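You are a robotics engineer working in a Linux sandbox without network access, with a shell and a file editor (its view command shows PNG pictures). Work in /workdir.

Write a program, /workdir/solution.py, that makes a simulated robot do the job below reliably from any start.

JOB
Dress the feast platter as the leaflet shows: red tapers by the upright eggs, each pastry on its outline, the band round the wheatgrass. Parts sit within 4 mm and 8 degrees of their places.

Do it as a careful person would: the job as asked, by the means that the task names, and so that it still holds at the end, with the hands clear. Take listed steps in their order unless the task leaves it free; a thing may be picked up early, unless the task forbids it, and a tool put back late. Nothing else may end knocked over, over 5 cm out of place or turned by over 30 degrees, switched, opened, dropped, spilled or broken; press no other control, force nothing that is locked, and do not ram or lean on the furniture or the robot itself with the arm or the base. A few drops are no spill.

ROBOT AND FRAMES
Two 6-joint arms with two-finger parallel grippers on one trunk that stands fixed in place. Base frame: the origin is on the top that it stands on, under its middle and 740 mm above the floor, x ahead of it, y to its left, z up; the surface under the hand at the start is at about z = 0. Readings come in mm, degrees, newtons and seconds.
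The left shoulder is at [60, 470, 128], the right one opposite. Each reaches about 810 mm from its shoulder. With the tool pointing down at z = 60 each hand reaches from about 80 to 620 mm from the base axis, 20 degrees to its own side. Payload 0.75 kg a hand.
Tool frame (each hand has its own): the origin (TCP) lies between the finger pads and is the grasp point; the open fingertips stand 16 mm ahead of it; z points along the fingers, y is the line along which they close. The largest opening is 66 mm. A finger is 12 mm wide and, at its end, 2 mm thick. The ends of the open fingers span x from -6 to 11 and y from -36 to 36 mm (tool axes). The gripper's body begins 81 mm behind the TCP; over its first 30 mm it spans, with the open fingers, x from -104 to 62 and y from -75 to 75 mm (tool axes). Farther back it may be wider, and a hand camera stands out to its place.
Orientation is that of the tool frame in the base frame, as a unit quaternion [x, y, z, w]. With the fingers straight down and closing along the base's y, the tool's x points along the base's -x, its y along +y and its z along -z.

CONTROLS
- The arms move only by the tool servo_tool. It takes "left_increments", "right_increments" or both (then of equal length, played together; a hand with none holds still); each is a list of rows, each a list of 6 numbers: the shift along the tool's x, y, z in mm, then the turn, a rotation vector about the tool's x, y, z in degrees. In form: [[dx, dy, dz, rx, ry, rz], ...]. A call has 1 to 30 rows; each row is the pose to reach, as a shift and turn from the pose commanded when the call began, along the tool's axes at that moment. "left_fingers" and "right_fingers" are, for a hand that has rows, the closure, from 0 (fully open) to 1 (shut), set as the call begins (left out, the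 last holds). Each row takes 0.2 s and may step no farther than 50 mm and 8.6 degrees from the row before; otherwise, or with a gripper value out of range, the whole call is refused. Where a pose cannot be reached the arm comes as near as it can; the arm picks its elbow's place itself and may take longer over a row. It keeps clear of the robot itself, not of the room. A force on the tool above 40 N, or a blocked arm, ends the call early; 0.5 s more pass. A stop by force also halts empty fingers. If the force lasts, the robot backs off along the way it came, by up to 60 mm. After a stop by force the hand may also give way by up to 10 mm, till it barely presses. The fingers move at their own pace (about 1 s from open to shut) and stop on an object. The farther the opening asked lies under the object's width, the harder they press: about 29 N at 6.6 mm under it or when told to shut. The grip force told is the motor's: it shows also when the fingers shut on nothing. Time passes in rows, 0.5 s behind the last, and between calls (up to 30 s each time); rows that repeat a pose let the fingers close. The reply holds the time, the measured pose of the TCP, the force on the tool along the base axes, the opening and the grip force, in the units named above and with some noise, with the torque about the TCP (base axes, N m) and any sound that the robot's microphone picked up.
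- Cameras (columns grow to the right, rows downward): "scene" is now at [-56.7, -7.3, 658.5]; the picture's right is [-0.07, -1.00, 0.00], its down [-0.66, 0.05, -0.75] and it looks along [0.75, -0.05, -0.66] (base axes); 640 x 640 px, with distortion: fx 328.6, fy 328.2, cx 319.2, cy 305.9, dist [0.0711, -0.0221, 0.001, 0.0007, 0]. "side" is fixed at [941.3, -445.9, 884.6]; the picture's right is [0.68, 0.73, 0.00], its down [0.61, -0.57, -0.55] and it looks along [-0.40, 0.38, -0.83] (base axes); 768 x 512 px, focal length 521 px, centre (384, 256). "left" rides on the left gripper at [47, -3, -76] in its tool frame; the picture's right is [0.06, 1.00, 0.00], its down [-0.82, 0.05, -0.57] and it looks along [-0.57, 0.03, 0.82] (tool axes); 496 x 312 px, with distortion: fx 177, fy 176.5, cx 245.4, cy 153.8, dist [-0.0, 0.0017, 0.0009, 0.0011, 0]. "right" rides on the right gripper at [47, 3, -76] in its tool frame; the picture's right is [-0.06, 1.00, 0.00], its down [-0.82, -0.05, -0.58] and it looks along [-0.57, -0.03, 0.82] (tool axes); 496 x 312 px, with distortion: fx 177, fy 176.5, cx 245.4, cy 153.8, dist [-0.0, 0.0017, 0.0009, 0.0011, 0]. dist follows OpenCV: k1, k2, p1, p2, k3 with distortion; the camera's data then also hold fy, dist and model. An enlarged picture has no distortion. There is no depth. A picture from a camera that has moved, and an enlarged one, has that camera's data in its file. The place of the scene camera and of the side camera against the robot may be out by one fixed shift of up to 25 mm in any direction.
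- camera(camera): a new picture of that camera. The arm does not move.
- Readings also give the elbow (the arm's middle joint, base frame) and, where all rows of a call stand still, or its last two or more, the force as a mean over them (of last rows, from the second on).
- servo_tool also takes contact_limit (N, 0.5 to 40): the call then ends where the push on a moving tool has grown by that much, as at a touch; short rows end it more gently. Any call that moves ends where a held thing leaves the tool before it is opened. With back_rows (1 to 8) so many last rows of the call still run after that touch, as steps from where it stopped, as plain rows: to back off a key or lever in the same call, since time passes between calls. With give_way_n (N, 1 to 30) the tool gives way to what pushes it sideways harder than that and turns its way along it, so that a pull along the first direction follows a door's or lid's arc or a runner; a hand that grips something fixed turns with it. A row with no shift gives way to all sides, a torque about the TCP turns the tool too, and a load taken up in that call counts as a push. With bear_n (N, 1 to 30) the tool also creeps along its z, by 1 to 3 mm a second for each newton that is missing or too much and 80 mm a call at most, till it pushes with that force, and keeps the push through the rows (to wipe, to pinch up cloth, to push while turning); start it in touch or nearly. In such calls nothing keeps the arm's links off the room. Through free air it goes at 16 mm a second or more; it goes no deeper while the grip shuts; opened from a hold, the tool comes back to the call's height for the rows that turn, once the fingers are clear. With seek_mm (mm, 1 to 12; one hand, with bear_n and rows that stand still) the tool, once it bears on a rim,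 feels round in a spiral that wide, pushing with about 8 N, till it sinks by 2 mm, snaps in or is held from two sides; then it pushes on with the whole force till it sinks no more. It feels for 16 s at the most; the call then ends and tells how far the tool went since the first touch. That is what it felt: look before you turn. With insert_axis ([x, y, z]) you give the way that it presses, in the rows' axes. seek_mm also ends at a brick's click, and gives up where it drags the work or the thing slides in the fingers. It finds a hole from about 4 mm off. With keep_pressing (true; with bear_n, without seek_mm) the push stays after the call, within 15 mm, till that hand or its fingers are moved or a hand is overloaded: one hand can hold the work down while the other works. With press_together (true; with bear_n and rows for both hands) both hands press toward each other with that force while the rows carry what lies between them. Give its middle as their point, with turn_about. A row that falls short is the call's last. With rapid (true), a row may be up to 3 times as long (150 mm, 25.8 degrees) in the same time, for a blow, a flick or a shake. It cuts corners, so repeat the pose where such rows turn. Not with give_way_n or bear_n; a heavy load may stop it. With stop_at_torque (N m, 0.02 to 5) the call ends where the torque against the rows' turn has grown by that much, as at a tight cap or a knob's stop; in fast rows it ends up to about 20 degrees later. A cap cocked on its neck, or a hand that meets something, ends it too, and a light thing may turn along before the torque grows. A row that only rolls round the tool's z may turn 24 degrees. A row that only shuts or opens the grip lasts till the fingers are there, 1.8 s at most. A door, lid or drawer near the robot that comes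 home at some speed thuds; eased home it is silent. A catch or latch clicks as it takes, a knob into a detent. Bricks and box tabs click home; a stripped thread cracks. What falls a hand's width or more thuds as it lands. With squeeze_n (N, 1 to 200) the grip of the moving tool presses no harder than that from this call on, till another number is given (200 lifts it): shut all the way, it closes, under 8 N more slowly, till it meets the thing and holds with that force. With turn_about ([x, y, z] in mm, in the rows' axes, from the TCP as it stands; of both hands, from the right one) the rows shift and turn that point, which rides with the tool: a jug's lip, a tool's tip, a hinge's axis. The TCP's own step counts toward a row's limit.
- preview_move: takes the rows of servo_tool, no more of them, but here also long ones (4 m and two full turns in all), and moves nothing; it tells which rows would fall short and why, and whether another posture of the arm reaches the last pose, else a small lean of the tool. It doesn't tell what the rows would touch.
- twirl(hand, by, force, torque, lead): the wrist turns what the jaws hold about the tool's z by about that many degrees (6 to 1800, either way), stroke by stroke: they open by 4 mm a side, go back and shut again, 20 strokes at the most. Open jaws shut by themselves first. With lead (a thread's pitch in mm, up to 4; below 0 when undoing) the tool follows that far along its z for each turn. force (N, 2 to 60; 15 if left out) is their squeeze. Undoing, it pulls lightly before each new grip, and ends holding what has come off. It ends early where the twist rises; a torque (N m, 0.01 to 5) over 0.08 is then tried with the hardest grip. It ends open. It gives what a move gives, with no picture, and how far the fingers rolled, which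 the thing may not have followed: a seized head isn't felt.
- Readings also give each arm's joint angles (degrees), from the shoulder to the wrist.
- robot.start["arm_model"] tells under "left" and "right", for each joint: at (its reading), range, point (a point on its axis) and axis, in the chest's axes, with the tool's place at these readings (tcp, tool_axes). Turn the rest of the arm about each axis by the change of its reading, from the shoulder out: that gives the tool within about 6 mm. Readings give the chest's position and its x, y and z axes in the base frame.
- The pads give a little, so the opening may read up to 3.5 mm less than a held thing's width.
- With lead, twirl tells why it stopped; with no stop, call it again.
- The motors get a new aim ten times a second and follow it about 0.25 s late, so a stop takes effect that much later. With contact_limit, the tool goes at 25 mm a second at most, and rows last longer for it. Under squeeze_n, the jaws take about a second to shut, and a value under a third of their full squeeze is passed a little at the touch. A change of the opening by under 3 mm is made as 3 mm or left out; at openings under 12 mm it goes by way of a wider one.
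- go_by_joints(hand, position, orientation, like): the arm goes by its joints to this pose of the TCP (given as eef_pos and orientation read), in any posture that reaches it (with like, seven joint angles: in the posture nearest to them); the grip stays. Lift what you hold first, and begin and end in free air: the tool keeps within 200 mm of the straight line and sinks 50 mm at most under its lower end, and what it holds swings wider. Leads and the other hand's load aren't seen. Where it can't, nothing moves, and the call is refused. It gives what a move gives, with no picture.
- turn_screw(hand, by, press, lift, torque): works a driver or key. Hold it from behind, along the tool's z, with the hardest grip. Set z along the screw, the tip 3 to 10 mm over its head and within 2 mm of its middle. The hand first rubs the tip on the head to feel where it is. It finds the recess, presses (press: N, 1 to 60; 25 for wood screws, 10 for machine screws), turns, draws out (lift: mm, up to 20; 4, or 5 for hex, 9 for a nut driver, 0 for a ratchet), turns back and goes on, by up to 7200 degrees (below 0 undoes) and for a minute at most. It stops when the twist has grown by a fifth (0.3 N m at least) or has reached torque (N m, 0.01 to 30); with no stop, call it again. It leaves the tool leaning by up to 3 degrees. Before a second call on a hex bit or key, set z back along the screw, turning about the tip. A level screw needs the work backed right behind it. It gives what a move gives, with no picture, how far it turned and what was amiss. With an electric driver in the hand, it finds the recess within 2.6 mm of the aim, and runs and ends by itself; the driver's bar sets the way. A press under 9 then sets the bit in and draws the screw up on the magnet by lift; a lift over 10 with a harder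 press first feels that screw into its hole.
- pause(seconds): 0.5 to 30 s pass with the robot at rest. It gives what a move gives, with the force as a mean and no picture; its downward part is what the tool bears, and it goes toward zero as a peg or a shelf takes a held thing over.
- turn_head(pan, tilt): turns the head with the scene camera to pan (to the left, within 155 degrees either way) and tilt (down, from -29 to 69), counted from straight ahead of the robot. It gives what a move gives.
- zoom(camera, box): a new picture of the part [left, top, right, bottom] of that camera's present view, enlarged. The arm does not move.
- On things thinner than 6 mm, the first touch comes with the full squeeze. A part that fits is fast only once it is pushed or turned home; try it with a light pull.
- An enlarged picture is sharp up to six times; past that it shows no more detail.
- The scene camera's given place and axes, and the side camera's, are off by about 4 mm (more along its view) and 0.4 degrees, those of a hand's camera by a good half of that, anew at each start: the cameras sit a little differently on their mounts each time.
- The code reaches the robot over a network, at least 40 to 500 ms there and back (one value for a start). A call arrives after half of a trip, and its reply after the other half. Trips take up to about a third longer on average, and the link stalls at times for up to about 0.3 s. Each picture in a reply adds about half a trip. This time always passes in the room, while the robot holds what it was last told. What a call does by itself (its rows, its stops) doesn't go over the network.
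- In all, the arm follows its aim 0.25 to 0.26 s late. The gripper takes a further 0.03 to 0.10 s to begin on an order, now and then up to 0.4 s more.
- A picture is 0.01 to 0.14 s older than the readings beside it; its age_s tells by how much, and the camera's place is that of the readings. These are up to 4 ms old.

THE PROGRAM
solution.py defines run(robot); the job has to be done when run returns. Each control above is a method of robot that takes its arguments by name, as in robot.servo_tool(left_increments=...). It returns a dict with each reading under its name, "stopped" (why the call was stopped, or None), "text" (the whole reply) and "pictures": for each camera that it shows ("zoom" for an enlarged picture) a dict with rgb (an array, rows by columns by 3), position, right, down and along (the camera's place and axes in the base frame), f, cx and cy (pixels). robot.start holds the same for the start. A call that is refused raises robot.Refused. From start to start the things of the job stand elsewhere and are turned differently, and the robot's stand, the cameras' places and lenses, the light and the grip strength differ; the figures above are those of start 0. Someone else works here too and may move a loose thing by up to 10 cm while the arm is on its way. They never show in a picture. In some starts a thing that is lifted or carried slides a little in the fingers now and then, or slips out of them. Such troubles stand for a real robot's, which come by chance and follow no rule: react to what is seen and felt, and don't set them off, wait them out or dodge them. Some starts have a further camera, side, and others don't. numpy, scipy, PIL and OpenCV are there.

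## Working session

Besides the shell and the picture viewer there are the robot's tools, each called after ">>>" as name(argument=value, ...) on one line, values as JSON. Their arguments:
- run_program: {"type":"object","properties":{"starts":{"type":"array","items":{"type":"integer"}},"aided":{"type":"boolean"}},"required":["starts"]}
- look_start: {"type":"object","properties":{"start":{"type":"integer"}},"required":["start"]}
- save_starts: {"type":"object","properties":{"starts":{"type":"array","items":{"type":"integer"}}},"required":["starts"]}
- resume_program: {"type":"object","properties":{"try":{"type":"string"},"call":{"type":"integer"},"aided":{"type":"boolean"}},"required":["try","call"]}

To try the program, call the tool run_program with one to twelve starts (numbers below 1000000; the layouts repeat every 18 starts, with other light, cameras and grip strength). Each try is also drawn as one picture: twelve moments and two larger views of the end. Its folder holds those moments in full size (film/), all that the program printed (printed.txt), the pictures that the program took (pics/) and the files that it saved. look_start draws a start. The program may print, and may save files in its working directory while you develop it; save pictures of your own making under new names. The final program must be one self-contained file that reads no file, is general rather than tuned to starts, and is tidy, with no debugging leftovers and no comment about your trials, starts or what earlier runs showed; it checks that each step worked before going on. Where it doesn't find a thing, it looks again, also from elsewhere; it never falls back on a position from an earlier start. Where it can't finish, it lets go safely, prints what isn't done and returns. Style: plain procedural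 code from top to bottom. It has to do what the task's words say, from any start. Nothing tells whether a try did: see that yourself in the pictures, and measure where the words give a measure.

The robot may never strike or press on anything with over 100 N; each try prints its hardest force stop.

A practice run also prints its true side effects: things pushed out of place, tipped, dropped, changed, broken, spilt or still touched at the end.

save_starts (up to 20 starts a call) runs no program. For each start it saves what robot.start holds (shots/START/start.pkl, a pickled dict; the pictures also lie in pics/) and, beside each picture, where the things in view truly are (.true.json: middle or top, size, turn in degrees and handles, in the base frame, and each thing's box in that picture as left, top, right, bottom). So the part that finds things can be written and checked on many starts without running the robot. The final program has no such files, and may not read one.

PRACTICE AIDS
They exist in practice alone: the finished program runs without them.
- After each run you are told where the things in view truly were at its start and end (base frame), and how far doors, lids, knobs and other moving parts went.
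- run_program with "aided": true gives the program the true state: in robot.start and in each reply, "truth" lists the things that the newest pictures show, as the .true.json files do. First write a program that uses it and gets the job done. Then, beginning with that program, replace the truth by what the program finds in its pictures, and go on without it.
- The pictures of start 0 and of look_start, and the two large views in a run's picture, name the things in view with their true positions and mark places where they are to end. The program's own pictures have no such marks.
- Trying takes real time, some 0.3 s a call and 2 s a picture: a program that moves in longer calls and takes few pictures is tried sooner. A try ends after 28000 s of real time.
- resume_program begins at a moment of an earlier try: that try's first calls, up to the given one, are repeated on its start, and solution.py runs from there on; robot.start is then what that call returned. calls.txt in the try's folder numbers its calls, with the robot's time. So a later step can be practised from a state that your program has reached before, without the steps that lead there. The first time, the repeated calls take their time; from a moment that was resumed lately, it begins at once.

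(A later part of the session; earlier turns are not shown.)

```bash
cd /workdir && ls && wc -l src/*.py && cp -r src src_021b
```

```text
__pycache__
build.sh
dev
mont.py
pics
runs
shots
solution.py
src
src_016
src_017
src_018
src_019
start0
   292 src/p1_base.py
   194 src/p2_see.py
   217 src/p3a_models.py
   208 src/p3b_fit.py
   394 src/p3c_world.py
   157 src/p4_move.py
    84 src/p5_calib.py
   253 src/p6_plan.py
   395 src/p7_act.py
  2194 total
```

```bash
cd /workdir && cat src/p1_base.py src/p2_see.py src/p3a_models.py
```

```text
"""Dress the feast platter: wheatgrass, band, tapers, eggs, pakhlava, shekerbura.

Neither arm reaches the far side of the platter, so both hands turn it by its rim
between placements and turn it back at the end. Units are mm and degrees.
"""
import itertools

import cv2
import numpy as np
from numpy.lib.stride_tricks import sliding_window_view
from scipy.spatial import ConvexHull
from scipy.spatial.transform import Rotation

inv, norm = np.linalg.inv, np.linalg.norm
HANDS = ("left", "right")
ARM = {}
LENS = {}
WORLD = {}


class Trouble(Exception):
    """A step did not work."""


# ---------------------------------------------------------------- geometry

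def frame(position=(0, 0, 0), rotation=np.eye(3)):
    position, rotation = np.asarray(position, float), np.asarray(rotation, float)
    pose = np.zeros(np.broadcast_shapes(position.shape[:-1], rotation.shape[:-2]) + (4, 4))
    pose[..., :3, :3], pose[..., :3, 3], pose[..., 3, 3] = rotation, position, 1
    return pose


def turn(axis, angle):
    angle = np.radians(angle)
    k = "xyz".index(axis)
    i, j = (k + 1) % 3, (k + 2) % 3
    pose = np.zeros(np.shape(angle) + (4, 4))
    pose[..., k, k] = pose[..., 3, 3] = 1
    pose[..., i, i] = pose[..., j, j] = np.cos(angle)
    pose[..., j, i], pose[..., i, j] = np.sin(angle), -np.sin(angle)
    return pose


def shift(x=0.0, y=0.0, z=0.0):
    return frame(np.stack(np.broadcast_arrays(x, y, z), -1))


def to_row(pose):
    return np.r_[pose[:3, 3], Rotation.from_matrix(pose[:3, :3]).as_rotvec(degrees=True)]


def from_row(row):
    return frame(row[:3], Rotation.from_rotvec(row[3:], degrees=True).as_matrix())


def apply(pose, points):
    return np.asarray(points, float) @ pose[:3, :3].T + pose[:3, 3]


def unit(vectors):
    return vectors / np.maximum(norm(vectors, axis=-1, keepdims=True), 1e-9)


def wrap(angle, period=360):
    return (angle + period / 2) % period - period / 2


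def heading(vector):
    return np.degrees(np.arctan2(vector[..., 1], vector[..., 0]))


def angle_between(a, b):
    return np.degrees(np.arccos(np.clip(np.sum(unit(np.asarray(a)) * unit(np.asarray(b)), -1), -1, 1)))


def circle(radius, height, count):
    angles = np.arange(count) * 2 * np.pi / count
    return np.c_[radius * np.cos(angles), radius * np.sin(angles), np.full(count, float(height))]


def jacobian(function, count, step=1e-3):
    value = function(np.zeros(count))
    return value, np.array([(function(step * e) - value) / step for e in np.eye(count)]).T


def pointing_down(position, yaw=0.0, lean=0.0, azimuth=0.0):
    """Tool pose whose fingers point down, tipped by lean towards the azimuth."""
    return (frame(position) @ turn("z", azimuth) @ turn("y", -np.asarray(lean))
            @ turn("z", np.subtract(yaw, azimuth)) @ turn("y", 180))


# ---------------------------------------------------------------- the arms' kinematics

SIDE = {"left": -1.0, "right": 1.0}
SHOULDER = {"left": np.array([60.0, 470, 128]), "right": np.array([60.0, -470, 128])}
UPPER_ARM, FOREARM, HAND_LENGTH = np.hypot(60, 300), 300.0, 199.7
ELBOW_SET = np.degrees(np.arctan2(60, 300))
JOINT_LOW = np.array([-120, -60, 26, -125, 12, -168])
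JOINT_HIGH = np.array([120, 67, 150, 125, 122, 168])


def links(hand, q):
    """Frames of the six joints and of the tool, as the robot reckons them."""
    side, q = SIDE[hand], np.asarray(q)
    steps = (frame(SHOULDER[hand]) @ turn("z", side * q[..., 0]), turn("y", q[..., 1]),
             shift(60, 0, 300) @ turn("y", q[..., 2]), turn("z", side * q[..., 3]),
             shift(z=FOREARM) @ turn("y", q[..., 4]), turn("z", side * q[..., 5]), shift(z=HAND_LENGTH))
    return list(itertools.accumulate(steps, np.matmul))


def link_angles(hand, pose):
    """The inverse of links; out of reach the elbow comes out straight."""
    side = SIDE[hand]
    wrist = pose[..., :3, 3] - HAND_LENGTH * pose[..., :3, 2] - SHOULDER[hand]
    azimuth, span = heading(wrist), np.minimum(norm(wrist, axis=-1), UPPER_ARM + FOREARM - 1e-6)
    bend = np.degrees(np.arccos((span ** 2 - UPPER_ARM ** 2 - FOREARM ** 2) / (2 * UPPER_ARM * FOREARM)))
    inner = np.degrees(np.arccos((span ** 2 + UPPER_ARM ** 2 - FOREARM ** 2) / (2 * UPPER_ARM * span)))
    upper = angle_between(wrist, [0, 0, 1]) - inner
    rest = turn("y", -upper - bend) @ turn("z", -azimuth) @ pose
    return np.stack([side * azimuth, upper - ELBOW_SET, bend + ELBOW_SET, side * heading(rest[..., :, 2]),
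                     np.degrees(np.arccos(np.clip(rest[..., 2, 2], -1, 1))),
                     side * np.degrees(np.arctan2(rest[..., 2, 1], -rest[..., 2, 0]))], -1)


def tool_at(hand, q):
    """Where the tool truly is at these joint readings."""
    return ARM[hand]["base"] @ links(hand, q + ARM[hand]["offsets"])[-1]


def joints_for(hand, pose):
    return link_angles(hand, inv(ARM[hand]["base"]) @ pose) - ARM[hand]["offsets"]


def joint_margin(hand, q):
    """How many degrees the posture is inside the range that is worked in."""
    straight = q[..., 2] + ARM[hand]["offsets"][2] - JOINT_LOW[2] + 3
    return np.minimum(np.minimum(q - JOINT_LOW, JOINT_HIGH - q).min(-1), straight)


def allowed(q):
    """The nearest posture that keeps off the joints' stops."""
    return np.clip(q, JOINT_LOW - [20, 20, 12, 20, 7, 4], JOINT_HIGH + [20, 2, 20, 20, 2.5, 4])


def tool(hand):
    return tool_at(hand, ARM[hand]["q"])


# ---------------------------------------------------------------- moving soft joints

FRICTION = np.array([0.15, 0.78, 0.43, 0.2, 0.17, 0.14])
SAG = np.array([0, 1.15, 0.3, 0.55, 0.22, 0])


def reading_pose(reply, hand):
    return frame(reply[hand + "_eef_pos"], Rotation.from_quat(reply[hand + "_orientation"]).as_matrix())


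def note(reply):
    for hand in HANDS:
        ARM[hand].update(q=link_angles(hand, reading_pose(reply, hand)), gap=reply[hand + "_finger_gap"],
                         angles=np.delete(reply[hand + "_joint angles"], 2))
    return reply


def lag_terms(hand, q, way):
    """Per joint: a constant, its share of the weight and its direction of travel."""
    parts = links(hand, q)
    weights = {1: ((20, 0, 206), 0.8), 2: ((0, 0, 170), 0.8), 5: ((-15, 0, 55), 0.85)}
    load = np.zeros(6)
    for joint, axis in ((1, parts[1][:3, 1]), (2, parts[2][:3, 1]), (3, SIDE[hand] * parts[3][:3, 2]),
                        (4, parts[4][:3, 1])):
        for link, (centre, mass) in weights.items():
            if link >= joint:
                lever = apply(parts[link], centre) - parts[joint][:3, 3]
                load[joint] += np.cross(lever, [0, 0, -mass]) @ axis
    return np.c_[np.ones(6), load / [1, 850, 400, 50, 50, 1], way]


def learn_lag(hand, aim, way):
    """Update the model of how far each joint comes to rest from its command."""
    arm = ARM[hand]
    terms = lag_terms(hand, arm["q"], way)
    for j in np.nonzero(way)[0]:
        surprise = aim[j] - arm["q"][j] - terms[j] @ arm["lag"][j]
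        spread = arm["lag_spread"][j] + np.diag([0.015, 0.005, 0.005]) ** 2
        gain = spread @ terms[j] / (terms[j] @ spread @ terms[j] + (0.1 + 0.3 * FRICTION[j]) ** 2)
        arm["lag"][j] += gain * np.clip(surprise, -1, 1)
        arm["lag_spread"][j] = spread - np.outer(gain, terms[j] @ spread)


def anchor(robot, hand):
    """Tell the arm a pose outright, so that later increments count from a known command."""
    arm = ARM[hand]
    arm["sent"] = links(hand, arm["q"] + np.sum(lag_terms(hand, arm["q"], np.zeros(6)) * arm["lag"], 1))[-1]
    note(robot.go_by_joints(hand=hand, position=arm["sent"][:3, 3].tolist(),
                            orientation=Rotation.from_matrix(arm["sent"][:3, :3]).as_quat().tolist(),
                            like=np.insert(arm["angles"], 2, 0).tolist()))


def commands(hand, path):
    """Poses to command so that the joints follow the path in spite of sag and friction."""
    arm = ARM[hand]
    rest, way, poses = arm["q"].copy(), np.zeros(6), []
    for q in path:
        moving = np.abs(q - rest) > 0.04
        way, rest = np.where(moving, np.sign(q - rest), way), np.where(moving, q, rest)
        aim = q + np.sum(lag_terms(hand, q, way) * arm["lag"], 1)
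        poses.append(links(hand, allowed(aim))[-1])
    travelled = np.abs(path[-1] - [arm["q"], *path][max(0, len(path) - 4)]) > 0.5
    return poses, aim, way * travelled


def play(robot, poses, **options):
    """Command a list of poses for each hand, together; returns why it stopped, if it did."""
    rows = {hand: [ARM[hand]["sent"]] for hand in poses}
    for k in range(max(map(len, poses.values())) + 1):
        steps = {hand: to_row(inv(rows[hand][-1]) @ poses[hand][min(k, len(poses[hand]) - 1)]) for hand in poses}
        pieces = 1 + int(max(max(norm(step[:3]) / 48, norm(step[3:]) / 8.4) for step in steps.values()))
        for hand in poses:
            rows[hand] += [rows[hand][-1] @ from_row(steps[hand] * (n + 1) / pieces) for n in range(pieces)]
    for first in range(1, len(rows[hand]), 30):
        batch = {hand: rows[hand][first:first + 30] for hand in poses}
        reply = note(robot.servo_tool(**options, **{
            hand + "_increments": [to_row(inv(ARM[hand]["sent"]) @ pose).tolist() for pose in batch[hand]]
            for hand in poses}))
        for hand in poses:
            ARM[hand]["sent"] = reading_pose(reply, hand) if reply["stopped"] else batch[hand][-1]
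        if reply["stopped"]:
            return reply["stopped"]
        for hand in poses:
            if np.abs(link_angles(hand, ARM[hand]["sent"]) - ARM[hand]["q"])[:3].max() > 7:
                anchor(robot, hand)
                return "the arm fell short"
    return None


def drive(robot, paths, free=True, **options):
    """Follow a list of joint postures with each hand; returns why it stopped, if it did."""
    plans = {hand: commands(hand, path) for hand, path in paths.items()}
    stopped = play(robot, {hand: plans[hand][0] for hand in paths}, **options)
    if free and not stopped:
        for hand in paths:
            learn_lag(hand, *plans[hand][1:])
    return stopped


def line(hand, start, end, pace, spin=5.0):
    """Joint postures along a straight move, at most pace mm and spin degrees a row."""
    step = to_row(inv(start) @ end)
    count = 1 + int(max(norm(step[:3]) / pace, norm(step[3:]) / spin))
    return [allowed(joints_for(hand, start @ from_row(step * (k + 1) / count))) for k in range(count)]


def settle(robot, hand, pose, point=(0, 0, 0), sideways=0.8, upright=1.3, tries=5):
    """Trim the tool till a point on it is where the pose puts it; returns the error that is left.

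    Small errors are taken up by elbow and wrist, which stick less than the shoulder.
    """
    arm = ARM[hand]
    for attempt in range(tries + 1):
        def misfit(change):
            now = tool_at(hand, arm["q"] + change)
            return np.r_[apply(now, point) - apply(pose, point), to_row(inv(pose) @ now)[3:] * [0.3, 0.3, 1]]
        error, slope = jacobian(misfit, 6)
        blocked = attempt > 2 and norm(error[:3]) > 9
        if attempt == tries or blocked or (norm(error[:2]) < sideways and abs(error[2]) < upright and norm(error[3:]) < 1):
            return error[:3]
        used = np.arange(6) >= (0 if norm(error[:3]) > 5 or norm(error[3:5]) > 0.6 else 2)
        change = np.zeros(6)
        change[used] = -np.linalg.lstsq(slope[:, used], error, rcond=None)[0]
        way = np.sign(change) * (np.abs(change) > 0.05)
        middle = np.sum(lag_terms(hand, arm["q"], np.zeros(6)) * arm["lag"], 1)
        pull = link_angles(hand, arm["sent"]) - arm["q"] - middle
        friction = np.maximum(arm["lag"][:, 2], FRICTION)
        pull = np.where(way == 0, 0.5 * pull, way * np.clip(way * pull, 0.5 * friction, 1.6 * friction))
        stopped = play(robot, {hand: [links(hand, allowed(arm["q"] + middle + pull + 0.8 * change))[-1]]})
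        if stopped:
            raise Trouble(f"the {hand} hand was stopped: {stopped}")


def closure(gap):
    return float(np.clip(1 - gap / 66, 0, 1))


def fingers(robot, gaps, squeeze=None, rows=5):
    """Set the opening of one or both hands while the arms stand still."""
    options = {} if squeeze is None else {"squeeze_n": squeeze}
    for hand, gap in gaps.items():
        options.update({hand + "_increments": [[0.0] * 6] * rows, hand + "_fingers": closure(gap)})
    return note(robot.servo_tool(**options))["stopped"]


# ---------------------------------------------------------------- pictures

def given_pose(picture):
    axes = np.array([picture["right"], picture["down"], picture["along"]], float).T
    return frame(picture["position"], Rotation.from_matrix(axes).as_matrix())


def camera_pose(camera):
    return WORLD["scene"] if camera == "scene" else tool(camera) @ ARM[camera]["mount"]


def project(view, points):
    local = apply(inv(view["pose"]), points)
    return local[..., :2] / np.maximum(local[..., 2:], 1) * view["f"] + view["centre"]


def rays(view, pixels):
    local = (np.asarray(pixels, float) - view["centre"]) / view["f"]
    return unit(np.concatenate([local, np.ones(local.shape[:-1] + (1,))], -1) @ view["pose"][:3, :3].T)


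def at_height(view, pixels, height):
    """The points at that height which the pixels show."""
    ray, eye = rays(view, pixels), view["pose"][:3, 3]
    return eye + ray * (height - eye[2]) / np.minimum(ray[..., 2:], -1e-3)


def sample(image, pixels):
    """Interpolated values at the pixels, not-a-number outside the picture."""
    flat = pixels.reshape(-1, 2).astype(np.float32) - 0.5
    grid = np.pad(flat, ((0, 1000 - len(flat) % 1000), (0, 0))).reshape(-1, 1000, 2)
    values = cv2.remap(image, grid[..., 0], grid[..., 1], cv2.INTER_LINEAR, borderValue=(np.nan,) * 4)
    return values.reshape((-1,) + image.shape[2:])[:len(flat)].reshape(pixels.shape[:-1] + image.shape[2:])


def look(robot, camera, points=None):
    """An enlarged picture that takes in the given points, or the whole view."""
    lens = LENS[camera]
    size = np.array(lens["rgb"].shape[1::-1], float)
    middle, part = size / 2, 1.0
    if points is not None:
        local = apply(inv(camera_pose(camera)), points)
        flat = np.clip(local[:, :2] / np.maximum(local[:, 2:], 10), -1.6, 1.6)
        k1, k2 = np.asarray(lens.get("dist", (0, 0)))[:2]
        square = np.sum(flat ** 2, 1, keepdims=True)
        pixels = np.clip(flat * (1 + k1 * square + k2 * square ** 2) * lens["f"] + [lens["cx"], lens["cy"]], 0, size)
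        part = np.clip(np.max(np.ptp(pixels, axis=0) / size), 1 / 6, 1)
        middle = np.clip((pixels.min(0) + pixels.max(0)) / 2, part * size / 2, size - part * size / 2)
    box = np.r_[middle - part * size / 2, middle + part * size / 2].round().astype(int).tolist()
    return as_view(camera, robot.zoom(camera=camera, box=box)["pictures"]["zoom"])


def as_view(camera, picture):
    view = dict(camera=camera, image=picture["rgb"].astype(np.float32) * LENS[camera]["gain"], f=picture["f"],
                centre=np.array([picture["cx"], picture["cy"]]), pose=WORLD["scene"], arms=arm_bodies(camera))
< truncated lines 350-413 >
    drop = colours[:, 5:-7, 2] - colours[:, 7:-5, 2]
    found, strength, k = peak_offset(drop * cv2.dilate(np.uint8(fitting), np.ones((1, 3))), offsets[6:-6])
    good = (strength > 12) & fitting[np.arange(len(k)), k]
    glare = colours[np.arange(len(k)), k + 12, 2] / (colours[np.arange(len(k)), k, 2] + 1)
    return good, pixels + across * found[:, None], across, np.clip(glare, 0, 1.2)


def fit_marks(view, platter, spread, reaches):
    """Adjust the platter's pose to one picture; returns it, its information and the edges that agree."""
    start, bias = platter, np.zeros(3)
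    prior = np.diag(1 / np.r_[spread, 0.3, 0.3, 1.0] ** 2)
    for reach in reaches:
        good, found, across, glare = mark_edges(view, platter, reach)
        if good.sum() < 12:
            return start, prior[:6, :6], 0
        for _ in range(3):
            def misfit(change):
                wider, blur, shine = bias + change[6:]
                pixels = project(view, apply(platter @ from_row(change[:6]), MARK_POINTS + wider * MARK_NORMALS))
                return (np.sum((pixels - found) * across, 1) + blur + shine * glare)[good]
            error, slope = jacobian(misfit, 9)
            weight = 1 / (0.3 * (1 + (4 * error / reach) ** 2)) ** 2
            information = slope.T @ (slope * weight[:, None]) + prior
            gone = np.r_[to_row(inv(start) @ platter), bias]
            change = -np.linalg.solve(information, slope.T @ (weight * error) + prior @ gone)
            platter, bias = platter @ from_row(change[:6]), bias + change[6:]
    return platter, inv(inv(information)[:6, :6]), int(np.sum(np.abs(error) < 0.8))


def search_platter(view, centre, half, yaws):
    """The platter's rough pose, by matching its pattern over a wide area."""
    image = np.nan_to_num(top_view(view, centre, half + 180, FLOOR, 3))
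    lit, warm = np.float32(image[..., 0] > 45), np.clip(warmth(image), 0.03, 0.55)
    weight = cv2.GaussianBlur(lit, (0, 0), 9) + 1e-3
    flat = lit * (cv2.GaussianBlur(warm * lit, (0, 0), 9) / weight - warm)
    flat /= np.sqrt(cv2.GaussianBlur(flat ** 2, (0, 0), 9) / weight) + 0.05
    best = (-np.inf, None)
    for yaw in yaws:
        pattern = np.zeros((121, 121), np.float32)
        cv2.circle(pattern, (60, 60), 59, 0.4, -1)
        cv2.circle(pattern, (60, 60), 55, -0.4, -1)
        for mark in MARKS:
            cv2.fillPoly(pattern, [np.int32((apply(turn("z", yaw), mark)[:, :2] / 3 + 60) * 16)], 1.0, shift=4)
        _, score, _, at = cv2.minMaxLoc(cv2.matchTemplate(flat, pattern, cv2.TM_CCORR))
        if score > best[0]:
            best = (score, shift(*(np.asarray(centre[:2]) - half + 3 * np.array(at)), FLOOR) @ turn("z", yaw))
    return best[1]


def balance(camera, view, platter):
    """Set the camera's colour gains so that the outlines come out an even white."""
    colours = sample(view["image"], project(view, apply(platter, MARK_POINTS - 5 * MARK_NORMALS)))
    colours = colours[(warmth(colours) < 0.25) & (colours[:, 0] > 60)]
    LENS[camera]["gain"] = LENS[camera]["gain"] * np.float32(200 / np.median(colours, 0))


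def level_world(robot):
    """Find the platter and correct the scene camera's pose so that the platter lies level on the table."""
    centre = np.array([510.0, 0])
    for half in (180, 300):
        view = look(robot, "scene", around(centre, half + 150))
        platter = search_platter(view, centre, half, range(-60, 60, 3))
        view = look(robot, "scene", around(platter[:3, 3], 185))
        platter, _, count = fit_marks(view, platter, [10, 10, 20, 1, 1, 3], (16, 10, 6, 3))
        if count > 150:
            break
    else:
        raise Trouble("the platter was not found")
    balance("scene", view, platter)
    view = look(robot, "scene", around(platter[:3, 3], 170))
    platter = fit_marks(view, platter, [10, 10, 20, 1, 1, 3], (4, 2, 2))[0]
    level = shift(*platter[:2, 3], FLOOR) @ turn("z", heading(platter[:3, 0]))
    WORLD.update(scene=level @ inv(platter) @ WORLD["scene"], platter=level)


# ---------------------------------------------------------------- what the things look like

def saturation(colours):
    return (colours[..., 0] - colours[..., 2]) / (colours[..., 0] + 12)


def hue(colours):
    """Nought on red and grey, one on yellow."""
    return (colours[..., 1] - colours[..., 2]) / np.maximum(colours[..., 0] - colours[..., 2], 0.14 * colours[..., 0] + 8)


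def ramp(values, low, high):
    return np.clip((values - low) / (high - low), 0, 1)


def redness(colours):
    return ramp((colours[..., 0] - 2.6 * colours[..., 1] + 1.6 * colours[..., 2]) / (colours[..., 0] + 20), 0.05, 0.4)


def not_red(colours):
    return 1 - redness(colours)


def yellowness(colours):
    return ramp(saturation(colours), 0.48, 0.72) * ramp(hue(colours), 0.5, 0.62) * ramp(hue(colours), 1.15, 0.95)


def greenness(colours):
    return ramp((colours[..., 1] - np.maximum(colours[..., 0], colours[..., 2])) / (colours[..., 1] + 8), -0.05, 0.15)


def leafiness(colours):
    """High on grass, half as high on the soil under it."""
    return 0.6 * greenness(colours) + 0.6 * ramp(colours[..., 2], 110, 35)


def whiteness(colours):
    return 1.5 * ramp(np.abs(saturation(colours)), 0.45, 0.08) * ramp(colours[..., 0], 40, 80)


def bakedness(colours):
    return ramp(saturation(colours), 0.42, 0.66) * ramp(hue(colours), 0.1, 0.22) * ramp(hue(colours), 0.72, 0.62)


def glaze(colours):
    return ramp(colours[..., 0] - colours[..., 2], 50, 140) * ramp(hue(colours), 0.66, 0.56) * ramp(hue(colours), 0.2, 0.3)


def paleness(colours):
    return ramp(saturation(colours), 0.68, 0.42) * ramp(colours[..., 0], 40, 80)


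def creaminess(colours):
    return 8 * np.clip(hue(colours), 0.45, 0.8) * (colours[..., 0] > colours[..., 1])


def doughiness(colours):
    return ramp(hue(colours), 0.38, 0.58)


def darkness(colours):
    return -2.5 * np.log(np.maximum(colours[..., 2], 0) + 10)


def lightness(colours):
    return -darkness(colours)


def copper(colours):
    return ramp(saturation(colours), 0.42, 0.62)


def lathe(profile, count=32):
    return np.vstack([circle(radius, height, count) for radius, height in profile])


def box(xs, ys, zs):
    return np.array(list(itertools.product(xs, ys, zs)), float)


def balls(centres, radius):
    return np.c_[centres, np.full(len(centres), float(radius))]


def part(points, tint, count=None, depth=2.5, normals=None, facing=(0, 0, 1)):
    """A convex body, or with normals a flat mark, whose tint is stronger inside its outline than outside."""
    return dict(points=points, tint=tint, count=count or len(points), depth=depth, normals=normals, facing=facing)


def model(parts, cover, solid=None, skin=(), **facts):
    """Parts are what is seen of a thing, cover is the balls that others keep clear of, solid what hides others.

    Skin lists points inside the thing with the tint that shows there.
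    """
    solid = [parts[0]["points"]] if solid is None else solid
    body = np.vstack(solid)
    ways = np.vstack([unit(lathe([(1, -1), (1, 0), (1, 1)], 12)), [[0, 0, -1], [0, 0, 1]]])
    return dict(parts=parts, balls=np.vstack(cover), body=body, middle=(body.min(0) + body.max(0)) / 2,
                radius=norm(np.ptp(body, axis=0)) / 2, hulls=[np.c_[ways, -(ways @ p.T).max(1)] for p in solid],
                skin=skin, **facts)


def herringbone():
    points, normals = [], []
    for row, slope, count in ((-6, 1, 8), (0, -1, 8), (6, 1, 6)):
        along, across = unit(np.array([[5, 4 * slope, 0], [-4 * slope, 5, 0]]))
        for y, run, side in itertools.product(np.arange(count) * 4 - 2 * count + 2, (-1.7, 1.7), (-1, 1)):
            points.append([row + 0.6, y, 21.4 - 0.03 * row] + run * along + 0.7 * side * across)
            normals.append(side * across)
    return part(np.array(points), darkness, depth=0.65, normals=np.array(normals))


def layers(attitude):
    """The edges of a pakhlava's dark layers, on the sides that this attitude turns up."""
    edges, parts = list(itertools.product(range(-15, 16, 6), enumerate((3.6, 6.5, 9, 11.6, 13.9, 16.6, 19.2)))), []
    normals = np.array([attitude[:3, 2] * (k % 2 * 2 - 1) for _, (k, _) in edges])
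    for middle, facing in zip(*edge_points(PRISM[:4], 38)):
        points = [middle + np.cross([0, 0, run], facing) + [0, 0, z] for run, (_, z) in edges]
        if apply(attitude, facing)[2] > 0:
            parts.append(part(apply(attitude, points), darkness, None, 1.1, normals, apply(attitude, facing)))
    return parts


def fallen_model(sort, attitude, parts, skin, width, tumbles):
    """A pastry that rests on another side than its base, with the turns about x after which it falls upright."""
    body = apply(attitude, KINDS[sort]["body"])
    origin = np.r_[(body.min(0) + body.max(0))[:2] / 2, body[:, 2].min()]
    return model([dict(piece, points=piece["points"] - origin) for piece in parts],
                 [placed_balls(sort, frame(-origin) @ attitude)], [body - origin],
                 [(points - origin, tint) for points, tint in skin], sort=sort, hand="left", width=width, tumbles=tumbles)


def tipped_pakhlava(attitude):
    layered = apply(attitude, np.vstack([PRISM[:4] + [0, 0, 3.6], PRISM[4:]]))
    parts = [part(layered, bakedness, 32), part(apply(attitude, PRISM), creaminess, 32), *layers(attitude)]
    return fallen_model("pakhlava", attitude, parts, [], 20.5, [-47])


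def upturned_shekerbura(attitude):
    base = apply(attitude, HALF_DISC * 0.95)
    parts = [part(base, creaminess, 48), part(base, lightness, 48)]
    return fallen_model("shekerbura", attitude, parts, [(base * 0.6, doughiness)], 36, [-116, 116])


def placed_balls(kind, pose):
    return np.c_[apply(pose, KINDS[kind]["balls"][:, :3]), KINDS[kind]["balls"][:, 3]]


def taper_model(tint):
    stick = lathe([(5.8, 0), (5.8, 80.2), (3.1, 87.5)], 16)
    return model([part(stick, tint, 48), part(stick[16:], tint, 24)],
                 [balls(box([0], [0], range(4, 90, 6)), 6.7)],
                 skin=[(box([0], [0], range(22, 80, 5)), tint)], count=3, hand="right", width=12)


LATITUDES = np.radians(np.linspace(-90, 90, 21))
EGG = lathe(zip(20.3 * np.cos(LATITUDES) * (1 - 0.06 * np.sin(LATITUDES)),
                np.maximum(26.3 + 27.6 * np.sin(LATITUDES), 0)), 24)
POT, GRASS = lathe([(23.5, 0), (28.5, 33), (28.5, 35.5)]), lathe([(23.2, 36), (22.5, 89)], 24)
DIAMOND = edge_points(np.array([[33.0, 0, 0], [0, 20, 0], [-33, 0, 0], [0, -20, 0]]), 4.5)[0]
PRISM = np.vstack([[[33, 0, z], [0, 20, z], [-33, 0, z], [0, -20, z]] for z in (0.0, 20.5)])
HALF_DISC = np.array([[35.7 * np.cos(a) - 15, 34.7 * np.sin(a), 0] for a in LATITUDES])
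DOME = apply(turn("y", 1.8), np.vstack([HALF_DISC * scale + [x, 0, z]
                                        for scale, x, z in ((1, 0, 12.2), (0.82, -0.8, 17.7), (0.58, -1, 21.2))]))
CRUST = edge_points(HALF_DISC[::2] * 0.92, 4.5)[0]
SHEET = np.array([[x, y, z] for x, z in ((0, 0), (-144, 263), (-149, 261)) for y in (-210, 210)], float)
STAND = edge_points(np.array([[0.0, -210, 2], [0, 210, 2], [-190, 210, 2], [-190, -210, 2]]), 8)
BOARD_TOP, BOARD_HALF = 10.0, np.array([144.0, 119.0])
PLATE = lathe([(161, -FLOOR), (167.7, 12)], 72)
KINDS = {
    "pot": model([part(GRASS, leafiness, 48), part(POT[32:], whiteness, 48), part(POT, whiteness, 32)],
                 [balls(lathe([(19.5, 6), (21, 14), (22.5, 22), (23, 30)], 20), 6),
                  balls(lathe([(12, z) for z in (44, 55, 66, 77, 88)], 8), 12.5)],
                 [POT, lathe([(24, 36), (25.5, 98)])],
                 skin=[(lathe([(12, 58), (12, 72)], 8), greenness)], count=1, hand="right", width=57),
    "band": model([part(lathe([(28.25, 0), (28.25, 17)]), redness, 64, 1.7),
                   *[part(circle(24.8, z, 32), not_red, 24, 1.7) for z in (0, 17)]],
                  [balls(lathe([(24.8, 4), (24.8, 14)], 30), 4)],
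                  skin=[(lathe([(26.5, 5), (26.5, 13)], 16), redness)], count=1, hand="right", width=56.5),
    "red taper": taper_model(redness),
    "yellow taper": taper_model(yellowness),
    "egg": model([part(EGG, redness, 64)], [[[0, 0, 19, 19.5], [0, 0, 25, 21.2], [0, 0, 32, 19.3], [0, 0, 38, 16]]],
                 skin=[(lathe([(12, 26), (10, 38)], 8), redness)], count=3, hand="right", width=42),
    "pakhlava": model([part(PRISM, bakedness, 48), part(PRISM[4:], glaze, 32),
                       part(lathe([(5.2, 21.5), (5.7, 24), (2, 27.5)], 12), paleness, 24)],
                      [balls(np.vstack([DIAMOND * 0.88 + [0, 0, z] for z in (5, 12, 18)]), 2.8), [[0, 0, 16, 12]]],
                      skin=[(DIAMOND * 0.55 + [0, 0, 6], bakedness), (circle(1.5, 24.5, 4), paleness)],
                      count=6, hand="left", width=34.2),
    "shekerbura": model([herringbone(), part(DOME, creaminess, 48)],
                        [balls(np.vstack([CRUST + [0, 0, 5], CRUST + [0, 0, 12], CRUST * 0.7 + [0, 0, 18]]), 3.4),
                         balls(box([1], [-12, 0, 12], [10]), 11)], [np.vstack([HALF_DISC, DOME])],
                        skin=[(CRUST * 0.6 + [0, 0, 7], doughiness)], count=3, hand="left", width=36),
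    "cup": model([], [balls(lathe([(21.5, 6), (21.5, 16.5)], 22), 4)], [lathe([(25, 0), (25, 20)], 12)]),
    "holder": model([], [balls(circle(8, 7.5, 8), 5)], [lathe([(12, 0), (12, 12)], 12)]),
    "ring": model([], [balls(lathe([(20.5, 8), (20.5, 17.5)], 24), 3)], [lathe([(23.5, 0), (23.5, 20)], 12)]),
    "socket": model([], [balls(lathe([(6.5, 7), (6.5, 13)], 8), 3.5)], [lathe([(9.5, 0), (9.5, 16)], 12)]),
    "collar": model([], [balls(circle(26.5, 4, 24), 3.5)], [lathe([(28.5, 0), (28.5, 6.5)], 12)]),
    "platter": model([part(PLATE, copper, 120), part(MARK_POINTS[::2], whiteness, None, 2.5, MARK_NORMALS[::2])],
                     [balls(circle(165, 9.5, 190), 3)], [PLATE * [1, 1, 0]]),
    "board": model([part(box(BOARD_HALF[0] * np.array([-1, 1]), [-BOARD_HALF[1], BOARD_HALF[1]], [BOARD_TOP]),
                         creaminess, 160, 3)], [np.zeros((0, 4))]),
    "leaflet": model([part(STAND[0][STAND[0][:, 0] < -15], whiteness, None, 3, STAND[1][STAND[0][:, 0] < -15])],
                     [balls(box([-146 * t], range(-195, 200, 26), [263 * t]), 20) for t in np.linspace(0.03, 0.96, 12)],
                     [SHEET]),
    "tea things": model([], [balls(box([-150, -110, -70], range(215, 400, 40), [35]), 45),
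                             balls(box([-150], range(250, 400, 30), [80]), 40),
                             balls(box(range(20, 230, 35), range(215, 400, 35), [5]), 32)],
                        [box([-190, -30], [160, 400], [0, 10])]),
}
FALLEN = {"pakhlava on its left side": tipped_pakhlava(turn("x", 90) @ turn("z", 31.2)),
          "pakhlava on its right side": tipped_pakhlava(turn("x", 90) @ turn("z", -31.2)),
          "upturned shekerbura": upturned_shekerbura(turn("x", 180) @ turn("y", -1.8))}
KINDS.update(FALLEN)
LOOSE = ("pot", "red taper", "yellow taper", "band", "egg", "pakhlava", "shekerbura")
PASTRIES = ("pakhlava", "shekerbura", *FALLEN)
```

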